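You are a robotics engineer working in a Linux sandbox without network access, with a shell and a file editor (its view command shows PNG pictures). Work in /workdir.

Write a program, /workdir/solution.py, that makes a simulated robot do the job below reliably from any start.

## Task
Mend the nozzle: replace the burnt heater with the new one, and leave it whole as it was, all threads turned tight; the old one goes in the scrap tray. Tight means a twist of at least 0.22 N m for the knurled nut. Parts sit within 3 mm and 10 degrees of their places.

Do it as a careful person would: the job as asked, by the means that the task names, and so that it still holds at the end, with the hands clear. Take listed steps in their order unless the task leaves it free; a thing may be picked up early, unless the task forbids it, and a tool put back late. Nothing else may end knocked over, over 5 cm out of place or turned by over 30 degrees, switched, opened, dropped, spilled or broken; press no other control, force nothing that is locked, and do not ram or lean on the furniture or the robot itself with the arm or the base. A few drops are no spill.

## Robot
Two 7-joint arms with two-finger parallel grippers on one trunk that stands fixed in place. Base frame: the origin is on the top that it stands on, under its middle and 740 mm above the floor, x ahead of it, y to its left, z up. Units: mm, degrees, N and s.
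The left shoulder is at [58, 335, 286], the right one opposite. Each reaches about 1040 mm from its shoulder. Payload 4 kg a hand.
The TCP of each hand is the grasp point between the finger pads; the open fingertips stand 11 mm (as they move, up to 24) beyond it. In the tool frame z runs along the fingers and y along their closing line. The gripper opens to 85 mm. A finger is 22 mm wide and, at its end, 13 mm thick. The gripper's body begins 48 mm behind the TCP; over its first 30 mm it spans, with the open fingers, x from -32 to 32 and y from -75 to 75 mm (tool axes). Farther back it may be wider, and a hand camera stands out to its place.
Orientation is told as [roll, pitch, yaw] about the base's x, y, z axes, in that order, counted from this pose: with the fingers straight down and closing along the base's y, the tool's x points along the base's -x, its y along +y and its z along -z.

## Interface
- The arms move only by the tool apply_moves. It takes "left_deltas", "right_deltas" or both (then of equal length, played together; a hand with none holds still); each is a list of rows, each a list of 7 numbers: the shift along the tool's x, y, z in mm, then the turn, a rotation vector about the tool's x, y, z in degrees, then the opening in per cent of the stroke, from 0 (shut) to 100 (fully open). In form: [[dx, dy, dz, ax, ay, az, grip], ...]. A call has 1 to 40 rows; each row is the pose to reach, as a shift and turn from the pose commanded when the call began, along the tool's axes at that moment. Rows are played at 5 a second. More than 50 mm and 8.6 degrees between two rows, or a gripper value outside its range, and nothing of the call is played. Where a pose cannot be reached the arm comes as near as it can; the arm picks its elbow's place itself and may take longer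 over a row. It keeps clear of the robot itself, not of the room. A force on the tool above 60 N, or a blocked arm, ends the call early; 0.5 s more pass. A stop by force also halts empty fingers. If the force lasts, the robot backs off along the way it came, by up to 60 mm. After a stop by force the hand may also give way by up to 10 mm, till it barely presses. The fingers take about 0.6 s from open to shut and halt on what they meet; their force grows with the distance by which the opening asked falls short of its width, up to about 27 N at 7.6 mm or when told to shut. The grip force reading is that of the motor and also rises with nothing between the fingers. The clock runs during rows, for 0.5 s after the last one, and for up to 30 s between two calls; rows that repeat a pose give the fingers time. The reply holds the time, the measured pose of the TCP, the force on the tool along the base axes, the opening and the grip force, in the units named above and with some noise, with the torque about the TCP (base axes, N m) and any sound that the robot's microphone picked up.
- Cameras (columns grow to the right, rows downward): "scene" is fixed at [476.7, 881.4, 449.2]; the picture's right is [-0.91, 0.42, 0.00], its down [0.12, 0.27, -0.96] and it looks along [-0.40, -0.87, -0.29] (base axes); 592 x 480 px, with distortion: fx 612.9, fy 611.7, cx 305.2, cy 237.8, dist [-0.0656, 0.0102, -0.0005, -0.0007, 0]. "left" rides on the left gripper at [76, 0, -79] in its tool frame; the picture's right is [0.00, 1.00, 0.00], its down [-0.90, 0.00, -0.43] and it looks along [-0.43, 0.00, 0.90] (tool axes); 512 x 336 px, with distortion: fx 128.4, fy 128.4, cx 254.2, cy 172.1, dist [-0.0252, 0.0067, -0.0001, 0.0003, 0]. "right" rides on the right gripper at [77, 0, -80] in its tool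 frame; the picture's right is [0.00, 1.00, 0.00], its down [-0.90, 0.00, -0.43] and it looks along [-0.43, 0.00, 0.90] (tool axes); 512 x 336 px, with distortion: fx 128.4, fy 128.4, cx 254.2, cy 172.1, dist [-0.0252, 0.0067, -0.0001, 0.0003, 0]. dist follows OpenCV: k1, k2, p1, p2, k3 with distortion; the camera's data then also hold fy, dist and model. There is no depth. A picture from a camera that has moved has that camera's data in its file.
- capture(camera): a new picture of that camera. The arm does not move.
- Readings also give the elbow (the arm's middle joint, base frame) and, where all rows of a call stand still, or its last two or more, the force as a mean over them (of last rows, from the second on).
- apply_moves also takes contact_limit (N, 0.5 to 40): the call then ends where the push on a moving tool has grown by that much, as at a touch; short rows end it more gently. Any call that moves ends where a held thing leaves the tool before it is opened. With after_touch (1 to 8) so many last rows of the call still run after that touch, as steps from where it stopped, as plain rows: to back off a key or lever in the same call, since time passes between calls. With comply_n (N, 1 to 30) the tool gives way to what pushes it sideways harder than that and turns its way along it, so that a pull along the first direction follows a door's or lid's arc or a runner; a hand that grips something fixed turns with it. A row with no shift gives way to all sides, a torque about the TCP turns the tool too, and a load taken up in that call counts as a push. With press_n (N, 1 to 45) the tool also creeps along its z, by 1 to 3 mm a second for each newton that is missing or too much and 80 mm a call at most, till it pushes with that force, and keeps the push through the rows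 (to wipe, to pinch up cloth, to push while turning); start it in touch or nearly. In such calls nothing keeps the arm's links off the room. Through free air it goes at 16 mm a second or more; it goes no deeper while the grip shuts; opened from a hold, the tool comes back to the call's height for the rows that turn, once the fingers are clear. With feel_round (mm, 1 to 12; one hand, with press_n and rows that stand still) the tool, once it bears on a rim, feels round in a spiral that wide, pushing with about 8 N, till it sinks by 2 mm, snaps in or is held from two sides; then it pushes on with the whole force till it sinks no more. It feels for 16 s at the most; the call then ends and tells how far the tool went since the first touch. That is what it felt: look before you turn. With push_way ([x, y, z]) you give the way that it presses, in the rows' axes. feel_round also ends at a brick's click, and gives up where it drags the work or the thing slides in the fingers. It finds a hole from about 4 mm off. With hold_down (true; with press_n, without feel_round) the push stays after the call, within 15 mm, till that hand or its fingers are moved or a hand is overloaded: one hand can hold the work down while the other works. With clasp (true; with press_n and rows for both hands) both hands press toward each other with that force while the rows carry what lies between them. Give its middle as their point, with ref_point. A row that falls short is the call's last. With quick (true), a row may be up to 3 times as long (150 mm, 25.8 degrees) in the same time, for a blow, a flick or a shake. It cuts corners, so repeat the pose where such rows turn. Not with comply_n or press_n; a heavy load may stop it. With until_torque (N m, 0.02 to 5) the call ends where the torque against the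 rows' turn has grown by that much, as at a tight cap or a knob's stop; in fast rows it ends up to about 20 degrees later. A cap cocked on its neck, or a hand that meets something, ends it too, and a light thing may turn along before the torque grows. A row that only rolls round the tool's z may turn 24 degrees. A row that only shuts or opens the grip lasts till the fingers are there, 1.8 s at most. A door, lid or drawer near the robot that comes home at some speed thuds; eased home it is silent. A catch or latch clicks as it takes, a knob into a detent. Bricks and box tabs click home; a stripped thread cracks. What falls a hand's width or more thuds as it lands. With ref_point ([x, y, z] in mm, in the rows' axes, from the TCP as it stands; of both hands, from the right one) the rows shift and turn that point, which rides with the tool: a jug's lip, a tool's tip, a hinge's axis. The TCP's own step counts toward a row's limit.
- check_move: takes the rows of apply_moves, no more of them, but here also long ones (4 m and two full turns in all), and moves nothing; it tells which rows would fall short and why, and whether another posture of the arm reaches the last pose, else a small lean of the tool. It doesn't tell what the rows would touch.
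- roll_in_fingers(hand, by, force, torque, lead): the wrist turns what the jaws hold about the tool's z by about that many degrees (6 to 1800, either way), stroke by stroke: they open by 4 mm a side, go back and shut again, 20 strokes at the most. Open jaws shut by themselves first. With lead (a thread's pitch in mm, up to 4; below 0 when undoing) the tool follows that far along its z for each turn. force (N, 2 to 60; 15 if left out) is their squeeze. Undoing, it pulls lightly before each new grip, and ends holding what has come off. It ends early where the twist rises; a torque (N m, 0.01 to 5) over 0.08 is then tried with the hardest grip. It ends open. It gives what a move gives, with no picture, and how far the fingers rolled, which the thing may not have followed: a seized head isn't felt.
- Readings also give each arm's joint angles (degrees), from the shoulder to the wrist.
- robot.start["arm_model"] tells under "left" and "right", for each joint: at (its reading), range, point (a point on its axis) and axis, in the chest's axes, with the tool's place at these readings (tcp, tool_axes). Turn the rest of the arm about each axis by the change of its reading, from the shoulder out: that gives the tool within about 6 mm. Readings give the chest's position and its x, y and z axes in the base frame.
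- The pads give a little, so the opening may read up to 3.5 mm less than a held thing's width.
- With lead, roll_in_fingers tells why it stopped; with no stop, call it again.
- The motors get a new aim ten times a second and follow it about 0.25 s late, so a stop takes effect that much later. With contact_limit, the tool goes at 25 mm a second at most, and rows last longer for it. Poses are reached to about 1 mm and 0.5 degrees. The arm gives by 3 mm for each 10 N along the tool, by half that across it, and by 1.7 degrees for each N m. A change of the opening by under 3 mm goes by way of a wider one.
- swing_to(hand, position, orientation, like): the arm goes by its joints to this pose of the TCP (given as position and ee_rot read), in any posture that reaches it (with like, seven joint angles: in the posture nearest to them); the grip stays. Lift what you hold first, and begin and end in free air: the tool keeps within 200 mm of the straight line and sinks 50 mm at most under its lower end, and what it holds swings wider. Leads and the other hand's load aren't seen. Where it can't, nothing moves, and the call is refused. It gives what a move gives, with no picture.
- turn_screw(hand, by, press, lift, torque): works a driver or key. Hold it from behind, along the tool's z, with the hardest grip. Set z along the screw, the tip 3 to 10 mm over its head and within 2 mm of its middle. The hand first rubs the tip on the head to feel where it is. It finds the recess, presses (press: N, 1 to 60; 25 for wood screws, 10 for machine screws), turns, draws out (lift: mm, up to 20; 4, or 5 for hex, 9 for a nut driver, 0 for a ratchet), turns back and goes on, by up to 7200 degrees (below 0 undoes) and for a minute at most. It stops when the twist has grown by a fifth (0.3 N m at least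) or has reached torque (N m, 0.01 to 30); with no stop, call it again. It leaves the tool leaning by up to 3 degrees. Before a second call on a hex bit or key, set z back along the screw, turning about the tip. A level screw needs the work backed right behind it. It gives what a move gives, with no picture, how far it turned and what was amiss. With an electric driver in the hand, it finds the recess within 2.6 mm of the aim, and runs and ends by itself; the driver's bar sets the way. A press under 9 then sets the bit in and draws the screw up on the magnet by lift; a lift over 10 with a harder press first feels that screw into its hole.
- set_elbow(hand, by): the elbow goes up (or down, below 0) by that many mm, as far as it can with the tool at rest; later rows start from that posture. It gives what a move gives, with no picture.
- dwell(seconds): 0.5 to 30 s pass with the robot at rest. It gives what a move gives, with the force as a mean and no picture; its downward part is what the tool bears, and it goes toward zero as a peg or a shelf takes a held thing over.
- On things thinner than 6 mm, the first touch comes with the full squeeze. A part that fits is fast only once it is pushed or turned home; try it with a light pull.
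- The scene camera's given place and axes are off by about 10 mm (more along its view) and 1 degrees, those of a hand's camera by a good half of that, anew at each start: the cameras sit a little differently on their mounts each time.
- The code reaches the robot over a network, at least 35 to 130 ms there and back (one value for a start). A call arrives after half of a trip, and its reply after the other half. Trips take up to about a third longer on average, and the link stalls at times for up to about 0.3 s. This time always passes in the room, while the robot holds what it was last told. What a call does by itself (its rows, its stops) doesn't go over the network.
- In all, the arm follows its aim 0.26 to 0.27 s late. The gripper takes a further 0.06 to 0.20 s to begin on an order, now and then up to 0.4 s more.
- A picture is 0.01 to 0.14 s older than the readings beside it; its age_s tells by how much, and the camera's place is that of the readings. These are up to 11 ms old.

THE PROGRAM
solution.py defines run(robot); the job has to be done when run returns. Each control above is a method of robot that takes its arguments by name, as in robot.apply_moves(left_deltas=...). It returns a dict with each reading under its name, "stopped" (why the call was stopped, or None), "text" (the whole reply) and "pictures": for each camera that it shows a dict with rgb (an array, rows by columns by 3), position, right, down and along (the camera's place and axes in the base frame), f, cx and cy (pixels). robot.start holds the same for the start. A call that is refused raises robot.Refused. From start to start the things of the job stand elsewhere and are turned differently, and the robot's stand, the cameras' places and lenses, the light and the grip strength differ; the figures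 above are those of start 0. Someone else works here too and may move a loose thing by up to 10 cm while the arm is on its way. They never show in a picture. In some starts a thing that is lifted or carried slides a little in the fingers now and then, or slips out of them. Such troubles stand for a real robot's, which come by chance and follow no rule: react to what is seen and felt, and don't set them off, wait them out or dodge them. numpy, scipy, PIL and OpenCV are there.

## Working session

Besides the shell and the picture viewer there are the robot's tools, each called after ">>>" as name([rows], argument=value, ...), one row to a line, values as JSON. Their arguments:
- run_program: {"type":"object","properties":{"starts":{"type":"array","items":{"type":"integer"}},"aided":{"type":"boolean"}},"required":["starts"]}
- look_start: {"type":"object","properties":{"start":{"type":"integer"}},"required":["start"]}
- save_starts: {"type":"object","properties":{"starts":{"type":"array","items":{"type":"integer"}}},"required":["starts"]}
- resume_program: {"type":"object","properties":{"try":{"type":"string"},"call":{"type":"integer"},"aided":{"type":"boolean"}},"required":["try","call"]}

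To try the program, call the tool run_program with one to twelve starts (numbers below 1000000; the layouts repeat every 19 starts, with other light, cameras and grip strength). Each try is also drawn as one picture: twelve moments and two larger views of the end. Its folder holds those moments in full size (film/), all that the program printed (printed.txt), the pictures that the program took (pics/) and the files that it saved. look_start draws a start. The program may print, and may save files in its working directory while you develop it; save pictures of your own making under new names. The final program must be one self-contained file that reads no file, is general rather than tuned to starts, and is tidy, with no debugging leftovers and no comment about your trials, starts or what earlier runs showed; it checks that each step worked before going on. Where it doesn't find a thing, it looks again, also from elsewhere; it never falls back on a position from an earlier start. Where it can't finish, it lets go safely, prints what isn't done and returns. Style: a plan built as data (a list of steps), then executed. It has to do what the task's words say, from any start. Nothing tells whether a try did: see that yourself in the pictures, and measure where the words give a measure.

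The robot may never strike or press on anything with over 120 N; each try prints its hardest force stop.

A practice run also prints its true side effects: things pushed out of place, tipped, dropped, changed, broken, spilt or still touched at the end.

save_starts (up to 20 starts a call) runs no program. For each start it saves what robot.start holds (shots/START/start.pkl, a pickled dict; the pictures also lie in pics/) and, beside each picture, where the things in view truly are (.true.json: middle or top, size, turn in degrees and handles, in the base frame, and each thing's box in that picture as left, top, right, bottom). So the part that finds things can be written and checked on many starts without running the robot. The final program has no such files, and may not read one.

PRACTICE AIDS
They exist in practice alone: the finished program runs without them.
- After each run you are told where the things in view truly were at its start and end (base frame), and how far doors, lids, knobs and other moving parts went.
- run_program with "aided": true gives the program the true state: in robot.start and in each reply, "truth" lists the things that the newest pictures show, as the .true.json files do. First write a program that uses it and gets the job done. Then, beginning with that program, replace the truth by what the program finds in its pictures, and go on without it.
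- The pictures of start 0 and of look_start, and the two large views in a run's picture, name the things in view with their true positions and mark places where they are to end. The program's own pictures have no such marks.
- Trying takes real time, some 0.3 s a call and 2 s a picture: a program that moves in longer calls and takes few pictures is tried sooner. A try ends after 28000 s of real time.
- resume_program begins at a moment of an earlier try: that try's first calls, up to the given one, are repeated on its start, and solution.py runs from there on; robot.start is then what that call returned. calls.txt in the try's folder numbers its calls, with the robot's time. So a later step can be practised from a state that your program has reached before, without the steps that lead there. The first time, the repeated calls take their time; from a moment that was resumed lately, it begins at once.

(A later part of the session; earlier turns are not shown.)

View /tmp/a252.png

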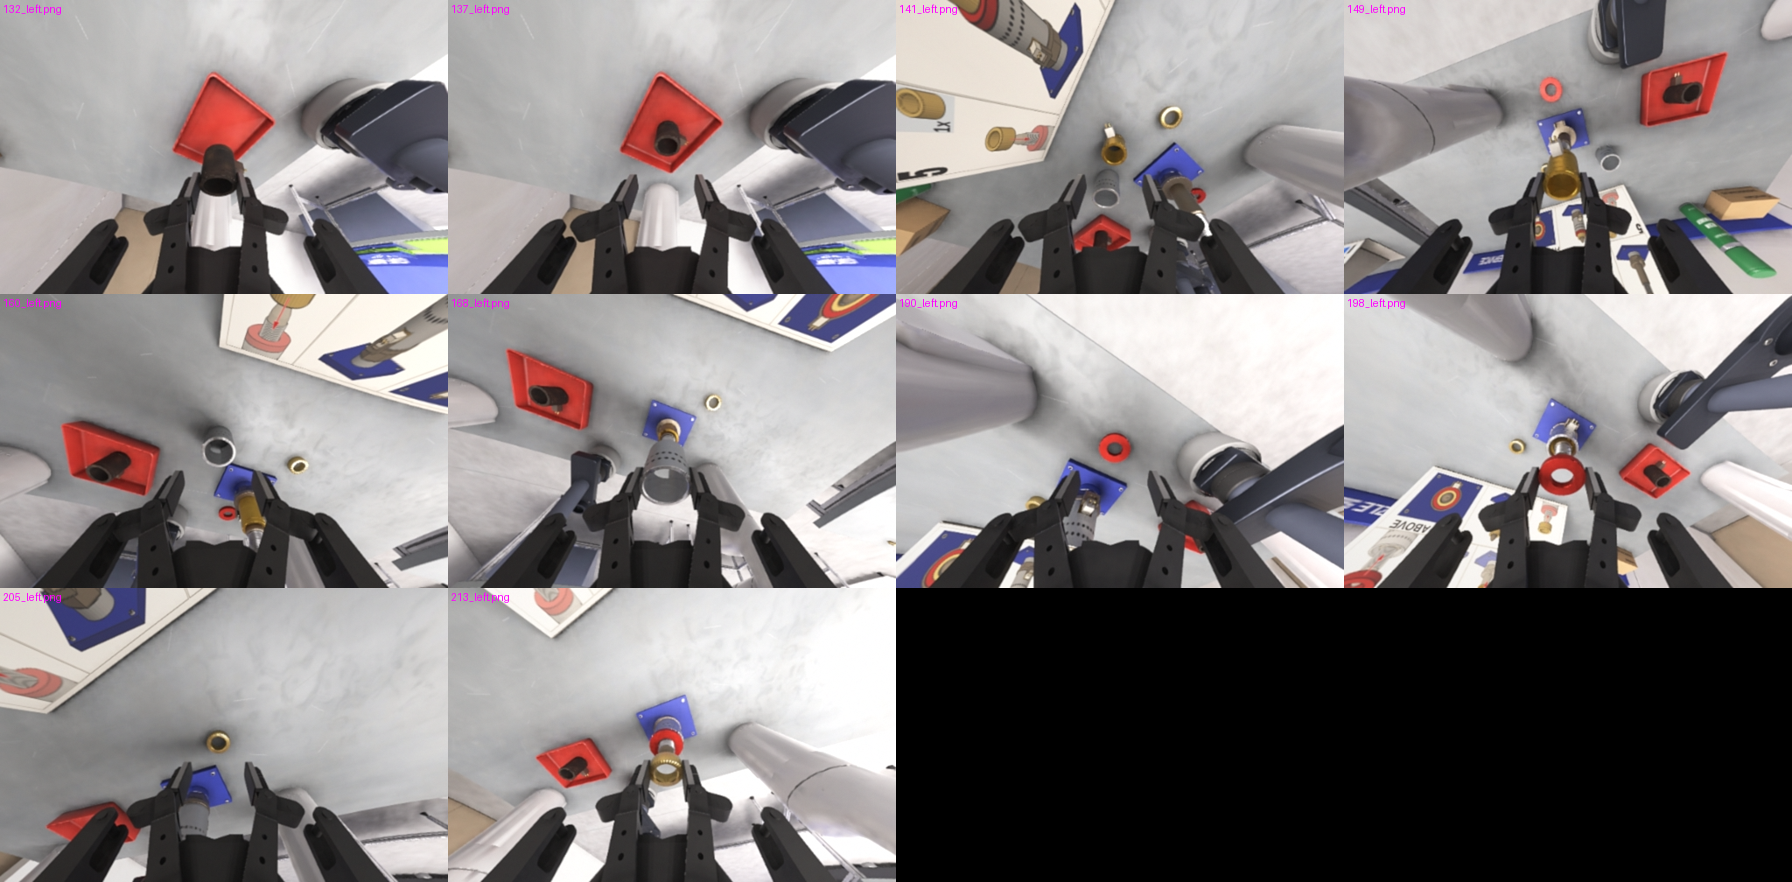

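View /tmp/a255.png

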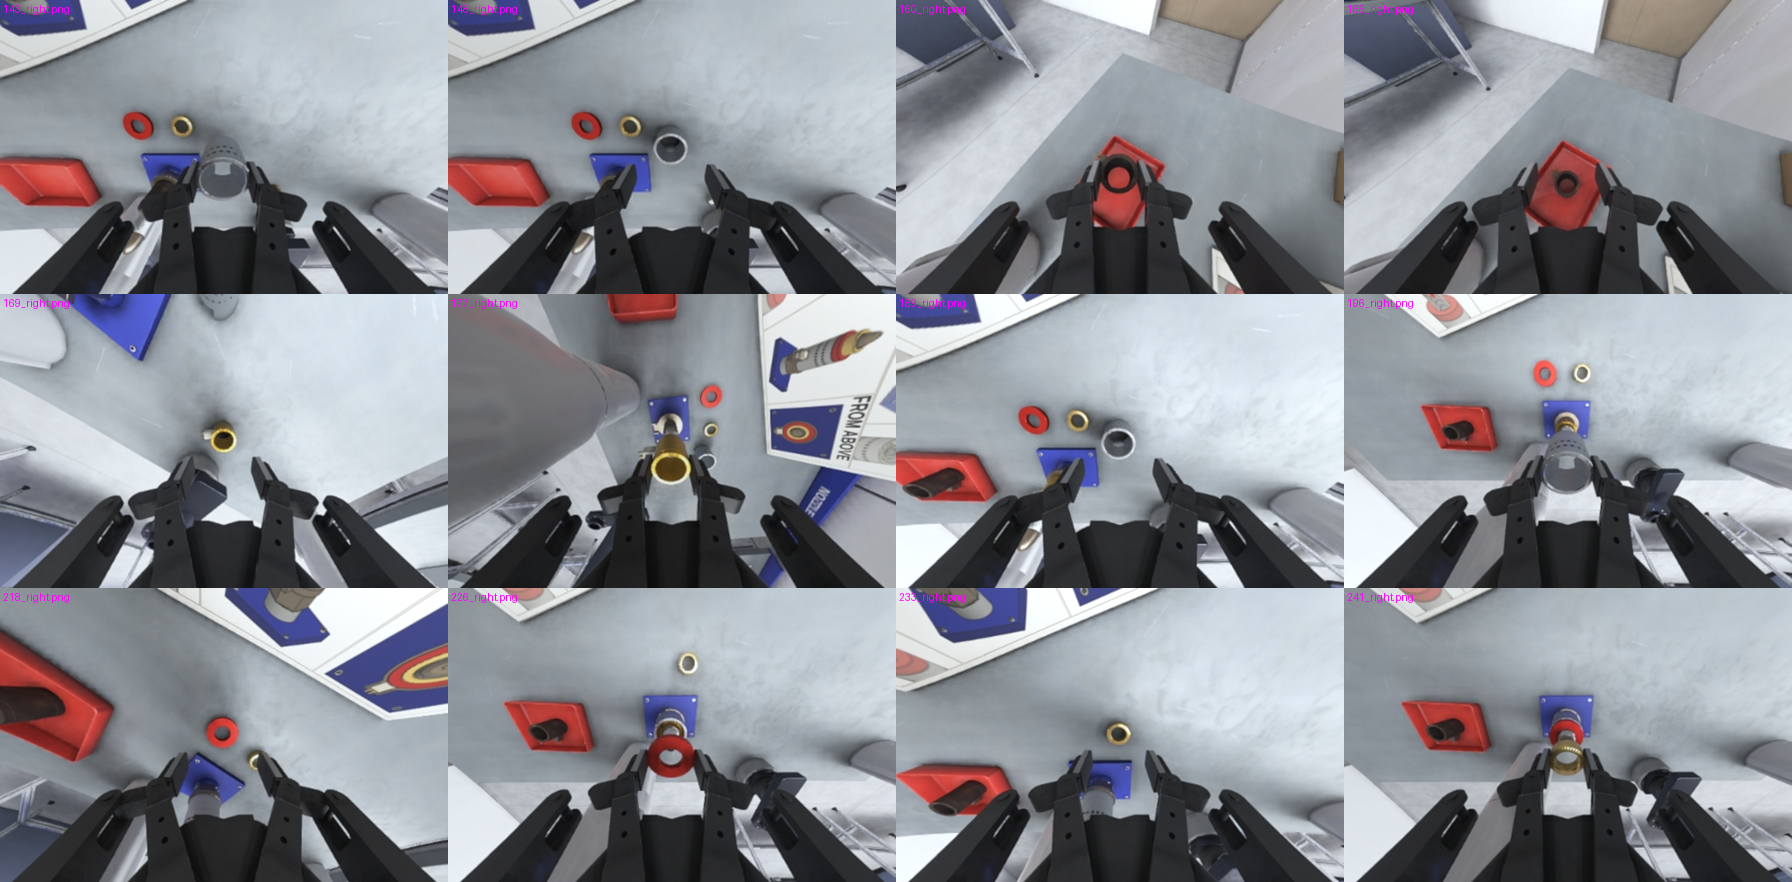

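View /workdir/runs/056_start261/film.png

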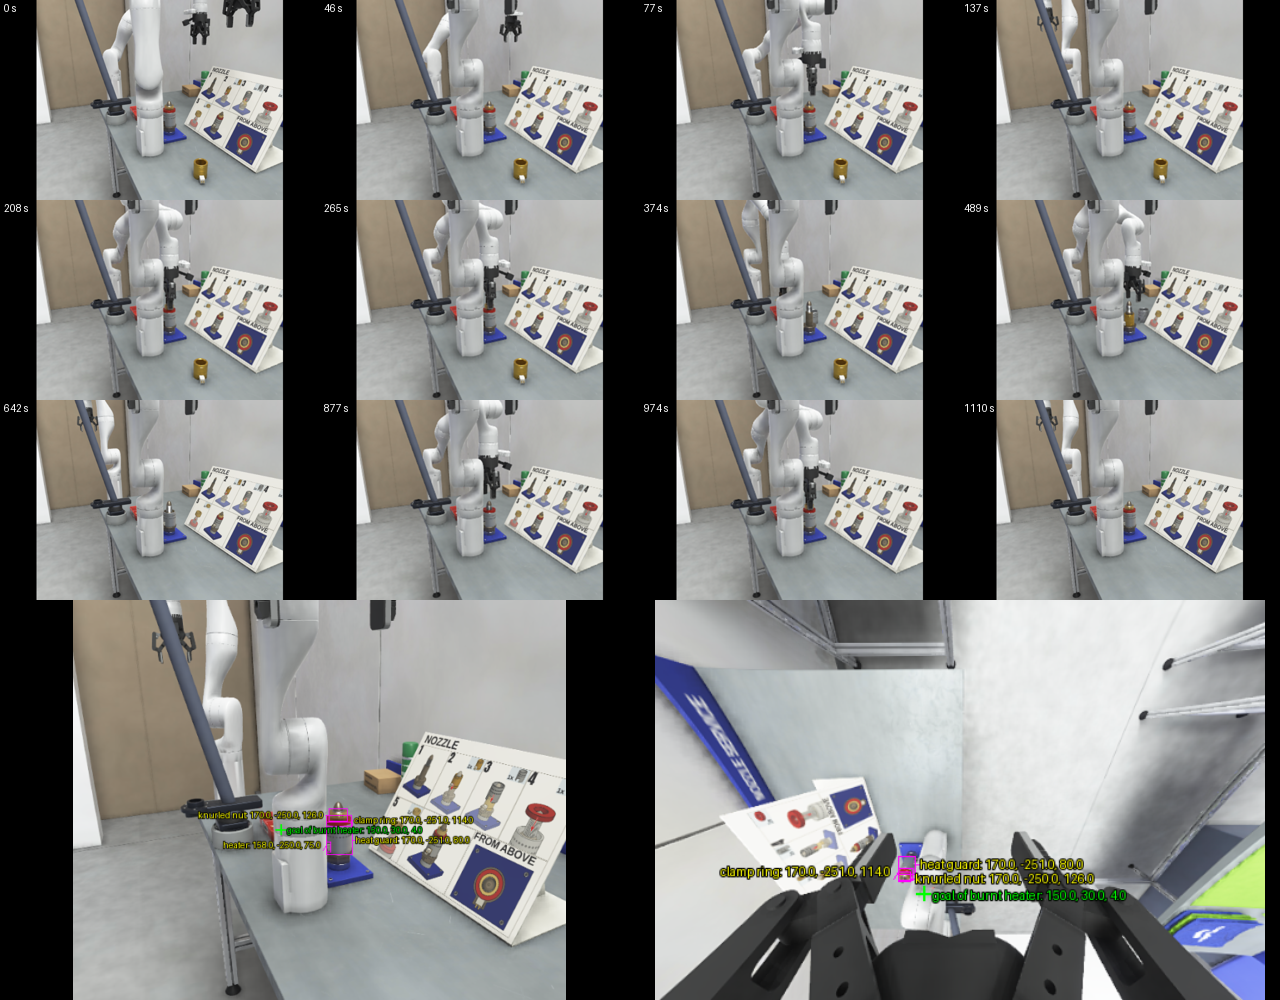

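```bash
cd /workdir; wc -l src/*.py; cat src/g_job.py
```

```text
  215 src/a_geom.py
  227 src/b_vision.py
  133 src/c_things.py
  237 src/d_arm.py
  271 src/e_plan.py
  192 src/f_eyes.py
  442 src/g_job.py
 1717 total


# ---------------------------------------------------------------- the steps of the job

SNUG_TWIST, FIRM_TWIST = 0.3, 0.5
PATIENCE = 2500  # seconds after which a step is not tried again
SEARCH_ROUND = np.vstack([np.zeros((3, 3)), place_of(at(yaw=np.arange(7) * 360 * 3 / 7) @ at(220))])


class Job:
    """The steps that the plan names. Each one checks its result, raises Trouble if it is bad, and can be run again."""

    def __init__(self, robot):
        readings = dict(robot.start)
        self.arms = [Arm(robot, name, readings) for name in ('left', 'right')]
        self.bench = Bench(self.arms)
        self.eyes = Eyes(robot, self.bench)
        self.nut = self.bench.things['nut']
        self.undone = 0.0

    @property
    def time(self):
        return self.arms[0].readings['time_s']

    # ---- getting about

    def travel(self, arm, goal, opening=STROKE, depth=0.0):
        """Move one arm to where it can go down by a depth, after sending the other one to its rest."""
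        for other in self.arms:
            if other is not arm or (arm.wound_up and not arm.part):
                self.rest(other)
        why = arm.travel(goal, self.bench.obstacles(arm) + [LOOSE_THINGS], opening, depth)
        if why and (why in (NO_ROUTE, FELL_SHORT) or not arm.part):
            self.bench.barred.append((arm, goal))
        if why:
            raise Trouble(f'the {arm.name} arm did not get there: {why}')

    def rest(self, arm):
        """Take an arm out of the way, by swinging its joints if no path leads there."""
        _, halfway, goal = arm.high_poses()
        solids = self.bench.obstacles(arm) + [LOOSE_THINGS]

        def rests():
            return norm(place_of(arm.aim - goal)) < 10 and not arm.wound_up

        if not rests():
            arm.travel(halfway if arm.wound_up else goal, solids, STROKE)
        if not rests():
            arm.go(raised(arm.aim, max(0, SWING_HEIGHT - arm.aim[2, 3])), 15)
        for way in [goal], [halfway, goal], arm.high_poses():
            if not rests() and arm.pose[2, 3] > SWING_HEIGHT - 50:
                for pose in way:
                    arm.swing(pose)
        if not rests():
            raise Trouble(f'the {arm.name} arm cannot get out of the way')

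    def recover(self):
        """Note a part that has slipped out, and bring the hands up to where they can move freely."""
        for arm in self.arms:
            slipped = arm.part and not arm.grips(arm.part)
            if slipped:
                part, arm.part = arm.part, None
                part.pose, part.lost, part.tumbled = arm.pose @ arm.hold, True, True
            if not arm.part and not arm.opening:
                arm.set_opening(max(arm.width, 52) + 20)
            points = arm.part.balls(arm.pose @ arm.hold)[:, :3] - 6 * UP if arm.part else carry(arm.pose, [24 * UP])
            lowest = points[np.argmin(points[:, 2])]
            clear = POST_TOP + 12 if self.bench.by_post(lowest, 40) else 70
            if lowest[2] < clear:
                arm.go(raised(arm.aim, clear - lowest[2]), 10)
            if slipped:
                self.eyes.look_afresh(arm.name)

    def withdraw(self):
        self.recover()
        for arm in self.arms:
            if arm.part:
                self.put(self.bench.move_from_hand(arm, 'bench'))
        for arm in self.arms:
            self.rest(arm)

    def start_afresh(self):
        """Empty the hands and take them away, forget where fallen parts seemed to lie, and allow tighter grips."""
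        self.withdraw()
        for thing in self.bench.things.values():
            thing.lost |= thing.fallen
        self.eyes.look_afresh('scene')
        self.bench.slack += 4

    # ---- finding things

    def look_round(self):
        """Raise both hands and swing them to their rests, taking pictures of the bench on the way."""
        for rank, arm in enumerate(sorted(self.arms, key=lambda arm: -arm.side * arm.pose[1, 3])):
            arm.go(raised(arm.aim, max(0, SWING_HEIGHT - arm.aim[2, 3])))
            for lookout in arm.high_poses()[1 - rank:]:
                arrived = arm.swing(lookout)
                self.eyes.look(arm.name)
            if not arrived:
                raise Trouble(f'the {arm.name} arm cannot get out of the way')
        self.eyes.look('scene')

    def look_at(self, target, distance, arms=None):
        """Take a picture of a point from a side from which it has not been seen yet."""
        arms = arms or [arm for arm in self.arms if arm.part] or self.arms
        for attempt in range(3, -1, -1):
            move = self.bench.lookout(target, distance, [place_of(view.frame) for view in self.eyes.views], arms)
            try:
                self.travel(move.arm, move.goal, move.arm.clear_width)
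                return self.eyes.look(move.arm.name)
            except Trouble as trouble:
                if NO_ROUTE not in str(trouble) or not attempt:
                    raise

    def seek(self, name):
        """Find a thing in the pictures at hand, or else in new ones from more and more places."""
        thing = self.bench.things[name]
        centre = around = self.bench.centre if thing.pose is None else place_of(thing.pose) * (1, 1, 0)
        glimpses = 0
        for offset in SEARCH_ROUND:
            glimpse = self.eyes.locate(thing, around, glimpses > 4)
            if not thing.lost:
                return
            glimpses += glimpse is not None
            around, distance = (centre + offset, 260) if glimpse is None else (glimpse, 100)
            self.look_at(around, distance)
        raise Trouble(f'the {name} is nowhere to be seen')

    def survey_nozzle(self):
        """Look down on the nozzle and all round it, with the arm that stands farther from it."""
        self.bench.worker = max(self.arms, key=lambda arm: norm(arm.shoulder - self.bench.centre))
        for _ in range(2):
            self.look_at(self.bench.centre, 330, [self.bench.worker])

    def measure_nozzle(self):
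        """Look closely at the nozzle from several sides, which also tells how the hand's camera is mounted."""
        self.bench.choose_worker()
        for _ in range(4):
            self.look_at(self.bench.centre + 115 * UP, 85, [self.bench.worker])
        self.eyes.measure_nozzle(self.bench.worker.name)
        for name in ('nut', 'ring', 'guard', 'burnt heater'):
            part = self.bench.things[name]
            part.pose, part.lost = self.bench.seat(part), False
        self.bench.choose_worker()

    def confirm(self, thing):
        """Make sure from the newest picture that a thing is where it is thought to be."""
        if not self.eyes.confirm(thing):
            thing.lost = True
            raise Trouble(f'the {thing.name} is not where it was')

    # ---- moving parts

    def bring(self, name, place):
        """Bring a part to the post, the bench or the tray, by way of the bench if need be."""
        bench, part = self.bench, self.bench.things[name]
        for _ in range(8):
            for thing in (bench.tray, part):
                if thing.lost:
                    self.seek(thing.name)
            if part.place == 'tray' and not bench.in_tray(part, part.pose):
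                part.place = 'bench'
            if part.place == place and (part.seated or place != 'post'):
                return
            holder = next((arm for arm in self.arms if arm.part is part), None)
            if holder:
                self.put(bench.move_from_hand(holder, place))
            else:
                move = bench.next_move(part, 'bench' if part.tumbled and place == 'post' else place)
                self.pick(part, move)
                self.put(move)
        raise Trouble(f'the {name} does not get to the {place}')

    def check_way_on(self, part, move):
        """Make sure, before the part is taken, that the robot will find a way to the end of the move."""
        arm, up = move.arm, hover_height(move.goal, move.place)
        end = raised(move.goal, up) @ move.grip
        if arm.route(end, self.bench.obstacles(arm, part) + [LOOSE_THINGS], 0, up) is None:
            self.bench.barred.append((arm, end))
            raise Trouble(f'there is no clear way on for the {part.name}')

    def pick(self, part, move):
        arm, up, planned = move.arm, hover_height(part.pose, part.place), part.pose @ move.grip
        self.travel(arm, raised(planned, up), part.opening(move.grip), up)
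        self.check_way_on(part, move)
        if part.place != 'post':
            self.eyes.look_afresh(arm.name)
            self.confirm(part)
        tool = part.pose @ move.grip
        if norm(place_of(tool - planned)) > 7 or norm(step_between(planned, tool)[3:]) > 10:
            raise Trouble(f'the {part.name} has shifted')
        top, way_down = raised(tool, up), at(z=np.r_[np.arange(up, 0, -5), 0]) @ tool
        why = arm.play(arm.line(top) + [top]) or arm.play(way_down, contact_limit=8)
        blocked = bool(why or norm(place_of(arm.pose - tool)) > 6)
        if not blocked:
            arm.set_opening(0)
        if blocked or not arm.grips(part):
            arm.let_go(part.opening(move.grip), top)
            self.bench.barred += [(arm, tool)] * blocked
            part.lost = True
            self.eyes.look_afresh(arm.name)
            raise Trouble(f'the fingers missed the {part.name}')
        self.lift(arm, part)

    def lift(self, arm, part):
        """Raise a part that the fingers have shut on."""
        tool = at(*place_of(arm.pose - arm.aim)) @ arm.aim
        arm.part, arm.hold = part, np.linalg.inv(tool) @ part.pose
        arm.hold[1, 3] -= part.middle(arm.hold)[1]  # the fingers have centred it
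        up, part.place, part.seated = hover_height(part.pose, part.place), 'hand', False
        why = arm.go(raised(arm.aim, up), 10)
        if why or not arm.grips(part):
            raise Trouble(f'the {part.name} did not come up: {why}')

    def put(self, move):
        arm, part, goal = move.arm, move.arm.part, move.goal
        up = hover_height(goal, move.place)
        self.travel(arm, raised(goal, up) @ np.linalg.inv(arm.hold), depth=up)
        self.eyes.check_hold(arm)
        if move.place == 'tray':
            self.confirm(self.bench.tray)
        arm.go(raised(goal, up) @ np.linalg.inv(arm.hold))
        if move.place == 'post':
            self.thread_on(arm, goal)
        elif abs(self.lower(arm, goal)) > 12:
            self.bench.bumps.append(drum(goal, part.radius, 0, 40))
            raise Trouble(f'the {part.name} did not come to rest at the height of the {move.place}')
        arm.let_go(part.opening(move.grip), raised(arm.aim, up))
        steady = not (part.fallen or part.tumbled)
        part.lost, part.seated = not steady and move.place != 'tray', move.place == 'post'
        part.pose, part.place = goal, move.place
        if move.place != 'post':
            self.eyes.look_afresh(arm.name)
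            for thing in [part] * steady + [self.bench.tray] * (move.place == 'tray'):
                self.confirm(thing)

    def lower(self, arm, goal):
        """Lower the held part till it touches. Returns how far above the goal its foot then is."""
        above = arm.touch_down(goal @ np.linalg.inv(arm.hold))
        if not arm.grips(arm.part):
            raise Trouble(f'the {arm.part.name} slipped out of the fingers')
        return above

    def thread_on(self, arm, seat):
        """Lower the held part over the post, feeling round for the way where it catches, and turn its key home."""
        part, widths = arm.part, [4, 4, 4, 7, 7]
        while (above := self.lower(arm, seat)) > (KEY_HEIGHT if part.key else part.leeway):
            if not widths:
                part.tumbled = True
                raise Trouble(f'the {part.name} does not go down the post')
            arm.press([arm.aim] * 3, feel_round=widths.pop(0))
            x, y, z = place_of(arm.pose @ arm.hold)
            if z < part.seat + above - 4:
                seat = at(x, y, part.seat, yaw_of(seat))
            else:
                arm.go(raised(arm.aim, 5))
        if part.key == 'plug':
            self.feel_for_fork(arm, seat)
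        elif part.key == 'slot':
            self.feel_for_slot(arm, seat, above)

    def turn_to_stop(self, arm, seat, degrees):
        """Turn the held part round the post under a light push. Returns whether its key stops it."""
        turns = at(yaw=np.linspace(0, degrees, min(int(abs(degrees)) + 2, 40)))
        return bool(arm.press(seat @ turns @ np.linalg.inv(seat) @ arm.aim, until_torque=0.25))

    def feel_for_fork(self, arm, seat):
        """Turn the heater to and fro till the fork has taken its plug and stops it both ways, and leave it midway."""
        start, stops = yaw_of(arm.aim), []
        for reach in (12, -12, 26, -26, 26, -26):
            stopped = self.turn_to_stop(arm, seat, wrap(start + reach - yaw_of(arm.aim)))
            stops = stops[-1:] + [wrap(yaw_of(arm.aim) - start)] if stopped else []
            if len(stops) == 2 and np.ptp(stops) < 10 and (arm.pose @ arm.hold)[2, 3] < seat[2, 3] + arm.part.leeway:
                self.turn_to_stop(arm, seat, np.mean(stops) - stops[1])
                return
        arm.part.tumbled = True
        raise Trouble('the plug of the heater does not find the fork')

    def turn_guard(self, arm, seat, degrees):
        """Turn the guard in short strokes, between which it is free to drop. Returns how far, up to a stop."""
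        def tools(yaws):
            return at(*place_of(seat), yaws) @ arm.part.grip(0)

        turned = 0.0
        for stroke in np.diff(np.linspace(0, degrees, int(abs(degrees) / 18) + 2)):
            yaws = self.bench.work_yaws.mean() + np.linspace(-stroke / 2, stroke / 2, 10)
            self.regrip(arm, arm.part, tools, yaws[0])
            stopped = arm.play(tools(yaws[1:]), until_torque=0.25)
            turned += wrap(yaw_of(arm.pose) - yaws[0])
            if stopped:
                break
        return turned

    def feel_for_slot(self, arm, seat, above):
        """Turn the guard till its slot has dropped over the plug and stops it both ways, and leave it midway."""
        arm.set_opening(arm.part.opening())
        arm.hold = np.linalg.inv(raised(arm.part.grip(0), -above))
        for _ in range(4):
            if self.turn_guard(arm, seat, 420) > 400:
                break
            if 0.6 < -self.turn_guard(arm, seat, -70) / SLOT_PLAY < 1.7:
                self.turn_guard(arm, seat, SLOT_PLAY / 2)
                return
        raise self.upside_down(arm)

    def upside_down(self, arm):
        """Note that the held part is the wrong way up. Returns the trouble to raise."""
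        arm.hold, arm.part.pose = arm.part.end_over_end(arm.hold), arm.part.end_over_end(arm.part.pose)
        return Trouble(f'the {arm.part.name} is upside down')

    def regrip(self, arm, part, tools, yaw):
        """Open the fingers, turn the wrist to a yaw and shut them on a part; tools gives the poses for yaws."""
        now = self.bench.work_yaws.mean() + wrap(yaw_of(arm.aim) - self.bench.work_yaws.mean())
        way = tools(np.linspace(now, yaw, int(abs(now - yaw) / 20) + 2))
        poses = np.concatenate([way[:1], way[:1], way, way[-1:].repeat(4, 0)])
        why = arm.play(poses, [2 * part.radius + 13] * (len(poses) - 3) + [0] * 3)
        if why or not arm.grips(part):
            raise Trouble(f'the fingers missed the {part.name}: {why}')

    # ---- the nut

    def stroke_yaws(self):
        """The tool's yaws at the two ends of a stroke on the post; undoing goes from the first to the second."""
        yaws = self.bench.work_yaws
        half = min(90, (yaws[-1] - yaws[0]) / 2 - 5)
        return yaws.mean() - half, yaws.mean() + half

    def on_nut(self, yaws, further=0.0):
        """Tool poses that hold the nut where it is on its thread, or when it is undone further."""
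        rise = PITCH * (np.clip(self.undone, 0, THREAD_TURN) + further) / 360
        return at(*self.bench.centre[:2], NUT_HOME + rise, yaws) @ self.nut.grip(0)

    def reach_nut(self, yaw):
        arm, tool = self.bench.worker, self.on_nut(yaw)
        self.travel(arm, raised(tool, 45), self.nut.opening(), 45)
        if arm.go(tool, 5, contact_limit=8):
            raise Trouble('the fingers do not get down to the nut')

    def stroke(self, start, turns, until=None):
        """Take the nut at a yaw and turn it by the rows of turns, or until a twist. Returns why it ended early."""
        arm = self.bench.worker
        self.regrip(arm, self.nut, self.on_nut, start)
        limit = {'until_torque': max(until - float(arm.reading('wrist_torque')[2]), 0.8 * until)} if until else {}
        why = arm.play(self.on_nut(start + turns, turns), **limit)
        self.undone += turns[-1] / 2 + wrap(yaw_of(arm.pose) - start - turns[-1] / 2)
        return why

    def pull_off(self):
        """Pull lightly at the gripped nut, and lift it if it yields. Returns whether it does."""
        arm, nut = self.bench.worker, self.nut
        if arm.go(raised(arm.aim, 8), 2, contact_limit=5):
            return False
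        nut.pose, self.undone = at(*self.bench.centre[:2], arm.pose[2, 3] - nut.grip(0)[2, 3]), THREAD_TURN
        self.lift(arm, nut)
        return True

    def unscrew(self):
        """Undo the nut stroke by stroke till it yields to a light pull, and set it aside."""
        nut, (first, last) = self.nut, self.stroke_yaws()
        if nut.lost:
            self.seek('nut')
        if nut.place == 'post':
            self.reach_nut(first)
        while nut.place == 'post':
            why = self.stroke(first, np.linspace(0, last - first, int((last - first) / 18) + 2)[1:])
            if why or self.undone > THREAD_TURN + 1500:
                raise Trouble('the nut does not come off')
            if self.undone > THREAD_TURN - 100:
                self.pull_off()
        self.bring('nut', 'bench')

    def pull_tight(self, yaw):
        """Pull the snug nut twice, till the twist is firm or the fingers slip. Returns whether it then stands fast."""
        turns = -np.arange(1.2, 40, 1.2)
        for _ in range(2):
            self.stroke(yaw, turns, FIRM_TWIST)
        return bool(self.stroke(yaw, turns, SNUG_TWIST))

    def screw_on(self):
        """Run the nut down stroke by stroke, slowly towards the end, till it is snug, and pull it tight."""
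        arm, (first, last) = self.bench.worker, self.stroke_yaws()
        if self.undone >= THREAD_TURN:
            self.bring('nut', 'post')
        self.reach_nut(last)
        while self.undone > -720:
            fast = np.arange(15, min(last - first, self.undone - 100) + 1, 15.0)
            turns = -np.r_[fast, np.arange(15 * len(fast), last - first, 2.5)[1:]]
            if self.stroke(last, turns, SNUG_TWIST) and self.pull_tight(last):
                arm.let_go(self.nut.opening(), raised(arm.aim, 45))
                if self.undone < 400:
                    return
                self.unscrew()
                raise Trouble('the nut jammed on its thread')
            if 300 < THREAD_TURN - self.undone < 800 and self.pull_off():  # the thread takes it one way up only
                raise self.upside_down(arm)
        self.undone = THREAD_TURN
        raise Trouble('the nut does not get tight')


PLAN = [
    ('look round the bench', Job.look_round),
    ('find the nozzle', Job.seek, 'nozzle'),
    ('look at it from above', Job.survey_nozzle),
    ('find the leaflet', Job.seek, 'leaflet'),
    ('measure the nozzle', Job.measure_nozzle),
    ('find the scrap tray', Job.seek, 'scrap tray'),
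    ('find the new heater', Job.seek, 'new heater'),
    ('unscrew the nut and set it aside', Job.unscrew),
    ('set the clamp ring aside', Job.bring, 'ring', 'bench'),
    ('set the heat guard aside', Job.bring, 'guard', 'bench'),
    ('put the burnt heater in the scrap tray', Job.bring, 'burnt heater', 'tray'),
    ('fit the new heater', Job.bring, 'new heater', 'post'),
    ('refit the heat guard', Job.bring, 'guard', 'post'),
    ('refit the clamp ring', Job.bring, 'ring', 'post'),
    ('screw the nut on tight', Job.screw_on),
    ('take the hands away', Job.withdraw),
]


def attempt(job, step, arguments, tries):
    """Run a step, recovering and running it again after trouble. Returns whether it worked."""
    job.bench.barred, job.bench.slack, deadline = [], 0.0, job.time + PATIENCE
    for count in takewhile(lambda _: job.time < deadline, range(tries)):
        try:
            if count:
                (job.recover if count % 4 else job.start_afresh)()
            step(job, *arguments)
            return True
        except Exception as trouble:
            print(f'Trouble: {trouble}.')
    return False


def run(robot):
    job = Job(robot)
    for index, (title, step, *arguments) in enumerate(PLAN):
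        print(f'Step {index + 1}: {title}.')
        if not attempt(job, step, arguments, 24):
            attempt(job, Job.withdraw, (), 2)
            print('Not done: ' + '; '.join(title for title, *_ in PLAN[index:]) + '.')
            return
    print('The nozzle is mended.')
```

```bash
cd /workdir && awk -F'[ :]' '$1>=215 && $1<=300' runs/056_start261/calls.txt | cut -c1-230 | head -130
```

```text
215 537.3 s check_move
216 537.4 s check_move
217 537.5 s check_move
218 537.7 s check_move
219 538.0 s check_move
220 538.4 s check_move
221 538.6 s check_move
222 538.9 s check_move
223 539.4 s check_move
224 539.7 s check_move
225 539.8 s check_move
226 540.0 s check_move
227 540.1 s check_move
228 540.2 s check_move
229 540.3 s check_move
230 540.4 s check_move
231 541.5 s apply_moves
232 545.6 s check_move
233 545.7 s check_move
234 545.8 s check_move
235 546.0 s check_move
236 546.1 s check_move
237 546.2 s check_move
238 546.5 s check_move
239 546.6 s check_move
240 546.7 s check_move
241 546.9 s check_move
242 547.0 s check_move
243 547.1 s check_move
244 547.5 s check_move
245 547.7 s check_move
246 548.0 s check_move
247 548.2 s check_move
248 548.4 s check_move
249 548.7 s check_move
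250 549.2 s check_move
251 549.5 s check_move
252 549.8 s check_move
253 550.0 s check_move
254 550.3 s check_move
255 550.7 s check_move
256 552.3 s apply_moves
257 553.5 s apply_moves
258 553.7 s check_move
259 553.9 s check_move
260 554.1 s check_move
261 554.3 s check_move
262 554.5 s check_move
263 554.6 s check_move
264 555.5 s apply_moves
265 559.4 s check_move
266 559.6 s check_move
267 559.8 s check_move
268 560.0 s check_move
269 560.1 s check_move
270 560.3 s check_move
271 561.4 s apply_moves
272 565.2 s check_move
273 565.4 s check_move
274 565.6 s check_move
275 565.8 s check_move
276 566.0 s check_move
277 566.1 s check_move
278 567.1 s apply_moves
279 571.2 s check_move
280 571.4 s check_move
281 571.5 s check_move
282 571.7 s check_move
283 571.9 s check_move
284 572.1 s check_move
285 573.1 s apply_moves
286 573.3 s check_move
287 573.5 s check_move
288 573.7 s check_move
289 573.9 s check_move
290 574.1 s check_move
291 574.3 s check_move
292 575.3 s apply_moves
293 579.4 s check_move
294 579.5 s check_move
295 579.7 s check_move
296 579.8 s check_move
297 579.9 s check_move
298 580.1 s check_move
299 581.1 s apply_moves
300 585.0 s check_move
```

```bash
cd /workdir && cat src/d_arm.py
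```

```text
# ---------------------------------------------------------------- moving one arm

SWING_HEIGHT = 400.0
NO_ROUTE, FELL_SHORT = 'there is no clear way', 'the arm fell short'


def rows_between(start, end):
    """How many rows of a travel lie between poses given as polar numbers (see Arm.polar)."""
    out, around, up, turn, tilt = (end - start).T
    arc = np.maximum(start[..., 0], end[..., 0]) * np.radians(around)
    return np.maximum(np.sqrt(out ** 2 + up ** 2 + arc ** 2) / 30, np.hypot(around + turn, tilt) / 7.5)


class Arm:
    """One arm: its readings, its commanded pose, the part it holds and that part's pose in the tool frame."""

    def __init__(self, robot, name, readings):
        self.robot, self.name, self.readings = robot, name, readings
        x, y, _ = robot.start['arm_model'][name]['point'][0]
        self.shoulder = np.array([x, y, 0.0]) + robot.start['chest position']
        self.side = np.sign(y)
        self.aim = self.pose
        self.opening = STROKE
        self.part = self.hold = None

    def reading(self, what):
        return np.array(self.readings[f'{self.name}_{what}'], float)

    @property
    def pose(self):
        pose = at(*self.reading('position'))
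        pose[:3, :3] = Rotation.from_euler('xyz', self.reading('ee_rot'), degrees=True).as_matrix()
        return pose @ FINGERS_DOWN

    @property
    def width(self):
        return float(self.reading('grip_width'))

    @property
    def load(self):
        return [self.part.balls(self.hold)] if self.part else []

    @property
    def clear_width(self):
        """The opening for looking round."""
        return self.width if self.part else 65.0

    @property
    def wound_up(self):
        """Whether the wrist is bent backwards or the upper arm rolled over; a swing brings them round again."""
        joints = self.reading('joint angles')
        return joints[5] < 0 or abs(joints[2]) > 110

    def grips(self, part):
        if part.fallen:
            return self.width > 0.55 * min(2 * part.radius, part.height)
        return -5 < self.width - 2 * part.radius < 2.5

    def rest_pose(self):
        return tool_pose(-30, self.side * 670, 450, 180 + self.side * 90)

    def high_poses(self):
        """Poses high over the bench, from its middle round to the arm's rest."""
        return [tool_pose(330, self.side * 100, SWING_HEIGHT, 180 - self.side * 10),
                tool_pose(330, self.side * 450, SWING_HEIGHT, 180 + self.side * 10), self.rest_pose()]

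    def rows(self, poses, openings):
        percent = np.clip(np.broadcast_to(openings, len(poses)) / STROKE * 100, 0, 100)
        rows, turn = [], np.zeros(3)
        for pose, grip in zip(poses, percent):
            shift, short = np.split(step_between(self.aim, pose), 2)
            turn = min(short, short - 360 * unit(short), key=lambda way: norm(way - turn))
            rows.append(np.r_[shift, turn, grip].tolist())
        return {f'{self.name}_deltas': rows}

    def play(self, poses, openings=None, **options):
        """Run through the poses, one row each. Returns why the robot stopped early, or None."""
        openings = np.broadcast_to(self.opening if openings is None else openings, len(poses))
        for first in range(0, len(poses), 40):
            batch, grips = poses[first:first + 40], openings[first:first + 40]
            reply = self.robot.apply_moves(**self.rows(batch, grips), **options)
            self.readings.update(reply)
            stopped, self.opening = reply['stopped'], float(grips[-1])
            miss, distance = step_between(batch[-1], self.pose), norm(place_of(batch[-1] - self.aim))
            if not stopped and (norm(miss[:3]) > 5 + distance / 50 or norm(miss[3:]) > 4):
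                stopped = FELL_SHORT
            if stopped:
                self.aim = self.aim_after_stop(batch, stopped)
                return stopped
            self.aim = batch[-1]
        return None

    def aim_after_stop(self, poses, why):
        if "row's line" not in why:
            return self.pose
        ends = np.concatenate([[self.aim], poses])
        start, leg = place_of(ends[:-1]), np.diff(place_of(ends), axis=0)
        share = np.clip(dot(place_of(self.pose) - start, leg) / np.maximum(dot(leg, leg), 1e-9), 0, 1)
        row = np.argmin(norm(start + share[:, None] * leg - place_of(self.pose)))
        return ends[row] @ twist(step_between(ends[row], ends[row + 1]) * share[row])

    def line(self, goal, mm=30.0, degrees=8.0):
        step = step_between(self.aim, goal)
        count = int(np.ceil(max(norm(step[:3]) / mm, norm(step[3:]) / degrees, 1)))
        return [self.aim @ twist(step * k / count) for k in range(1, count + 1)]

    def go(self, goal, mm=30.0, **options):
        """Straight move. Returns why the robot stopped early, or None."""
        return self.play(self.line(goal, mm), **options)

    def touch_down(self, goal):
        """Go down to a pose, and a little beyond, till something touches. Returns how far above the pose that is."""
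        start = self.aim[2, 3] - goal[2, 3]
        heights = np.r_[np.arange(start - 2, 9, -5.0), np.arange(min(start - 1, 8), -15, -2.0)]
        if self.play(at(z=heights) @ goal, contact_limit=5) == FELL_SHORT:
            raise Trouble(f'the {self.name} arm cannot go down there')
        return self.pose[2, 3] - goal[2, 3]

    def press(self, poses, **options):
        """Run through the poses while pushing down lightly. Returns why the robot stopped early, or None."""
        self.readings.update(self.robot.apply_moves(**self.rows(poses, self.opening), press_n=5, **options))
        self.aim = self.pose
        return self.readings['stopped']

    def set_opening(self, width):
        self.play([self.aim] * 3, width)

    def let_go(self, width, retreat):
        self.part = None
        self.play([self.aim] * 3 + self.line(retreat, 15), width)

    def can_follow(self, poses, depth):
        """Whether the robot finds room for itself along the poses, and straight down from the last by a depth."""
        poses = [*poses[::-1][::len(poses) // 36 + 1][::-1], *raised(poses[-1], -depth * np.array([0.3, 0.6, 1]))]
        return 'fall short' not in self.robot.check_move(**self.rows(poses, self.opening))['text']

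    def swing(self, goal):
        """Go by the joints to a pose, elbow up. Returns whether the arm got there."""
        angles = Rotation.from_matrix((goal @ FINGERS_DOWN)[:3, :3]).as_euler('xyz', degrees=True)
        try:
            reply = self.robot.swing_to(hand=self.name, position=place_of(goal).tolist(), orientation=angles.tolist(),
                                        like=posture(self.shoulder, goal)[0].tolist())
        except self.robot.Refused:
            return False
        self.readings.update(reply)
        arrived = not reply['stopped'] and norm(place_of(self.pose) - place_of(goal)) < 8
        self.aim = goal if arrived else self.pose
        return arrived

    def room(self, poses, width, solids, load=()):
        """Margin at each tool pose: clearance beyond the least allowed, or room in the joints."""
        joints, elbow, wrist = posture(self.shoulder, poses)
        hand = np.vstack([hand_balls(width), *load])
        points = carry(poses, hand[:, :3])
        high = hand[:, 2] < -55
        bench = np.min(points[..., high, 2] - hand[high, 3], -1)
        share = np.linspace(0, 1, 7)[:, None]
        forearm = wrist[..., None, :] + share * (elbow - wrist)[..., None, :]
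        upper_arm = elbow[..., None, :] + 0.7 * share * (self.shoulder - elbow)[..., None, :]
        points = np.concatenate([points, forearm], -2)
        gaps = distance_to(solids, points) - np.r_[hand[:, 3], np.full(7, 48)]
        others = [solid for solid in solids if norm((place_of(solid.pose) - self.shoulder)[:2]) > 40]
        clearance = np.minimum(np.min(gaps, -1), np.min(distance_to(others, upper_arm), -1) - 56)
        return np.minimum(np.minimum(clearance, bench - 8), 2 * joint_room(joints))

    def polar(self, pose):
        """A tool pose as seen from the shoulder: distance, bearing, height, turn of the wrist and tilt."""
        x, y, z, yaw, tilt = tool_numbers(pose) - np.r_[self.shoulder[:2], 0, 0, 0]
        bearing = np.degrees(np.arctan2(y, x))
        return np.array([np.hypot(x, y), bearing, z, wrap(yaw - bearing - 180), tilt])

    def path(self, corners, step=1.0):
        """Tool poses along the legs between corners given as polar numbers, so many rows apart."""
        numbers = []
        for start, end in zip(corners, corners[1:]):
            count = int(np.ceil(rows_between(start, end) / step))
            numbers += [start + (end - start) * k / count for k in range(1, count + 1)]
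        distance, bearing, z, turn, tilt = np.transpose(numbers or corners[-1:])
        x, y = self.shoulder[:2, None] + distance * [np.cos(np.radians(bearing)), np.sin(np.radians(bearing))]
        return tool_pose(x, y, z, bearing + 180 + turn, tilt)

    def routes(self, goal, width, solids):
        """Clear paths to a pose: plain ones over the top first, then those that a random search finds."""
        ends, load = np.array([self.aim, goal]), self.load
        room_at_ends = self.room(ends, width, solids, load)
        start, end = self.polar(self.aim), self.polar(goal)

        def clear(*corners):
            poses = self.path(corners, 0.4)
            away = norm(place_of(poses[:, None] - ends))
            needed = np.minimum(np.min(np.minimum(room_at_ends - 1.5, 8) + 0.08 * away, -1), 18)
            return np.all(self.room(poses, width, solids, load) >= needed)

        def shortened(corners):
            skip = next(k for k in range(len(corners) - 1, 0, -1) if k == 1 or clear(corners[0], corners[k]))
            return corners[:1] + (shortened(corners[skip:]) if skip < len(corners) - 1 else corners[-1:])

        for level in min(start[2], end[2]) + np.array([0, 12, 35, 70, 110, 160, 220]):
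            leave, reach = (np.r_[e[:2], max(e[2], level), e[3:]] for e in (start, end))
            upright = [np.r_[leave[:4], 0], np.r_[reach[:4], 0]]
            for between in [[], upright][:1 + (abs(start[4]) + abs(end[4]) > 5)]:
                if clear(start, leave, *between, reach, end):
                    yield self.path([start, leave, *between, reach, end])
        chance = np.random.default_rng(0)
        low, high = np.minimum(start, end) - (100, 20, 0, 60, 10), np.maximum(start, end) + (100, 20, 200, 60, 10)
        trees = [[start]], [[end]]
        for k in range(1500):
            own, other = trees[k % 2], trees[1 - k % 2]
            target = chance.uniform(low, high)
            branch = own[np.argmin(rows_between(np.array([b[-1] for b in own]), target))]
            tip = branch[-1] + (target - branch[-1]) * min(1, chance.uniform(1, 6) / rows_between(branch[-1], target))
            if clear(branch[-1], tip):
                own.append(branch + [tip])
                twig = other[np.argmin(rows_between(np.array([b[-1] for b in other]), tip))]
                if clear(tip, twig[-1]):
                    yield self.path(shortened((own[-1] + twig[::-1])[::1 - 2 * (k % 2)]))
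                    trees = [[start]], [[end]]

    def route(self, goal, solids, opening, depth):
        """A clear path that the robot can follow, to a pose from which it can go down by a depth; or None."""
        routes = islice(self.routes(goal, self.width if self.part else max(self.width, opening), solids), 6)
        return next((poses for poses in routes if self.can_follow(poses, depth)), None)

    def travel(self, goal, solids, opening, depth=0.0):
        """Go to a pose on such a path; empty fingers take the opening. Returns why it did not get there, or None."""
        poses = self.route(goal, solids, opening, depth)
        if poses is None:
            return NO_ROUTE
        why = self.play(np.concatenate([poses[:-1], [goal, goal]]), self.opening if self.part else opening)
        sunk = posture(self.shoulder, goal)[1][2] - self.reading('elbow')[2]
        if not why and sunk > 60:
            self.readings.update(self.robot.set_elbow(hand=self.name, by=sunk))
        if np.abs(step_between(self.aim, self.pose)).max() > 2:
            self.aim = self.pose
        return why
```

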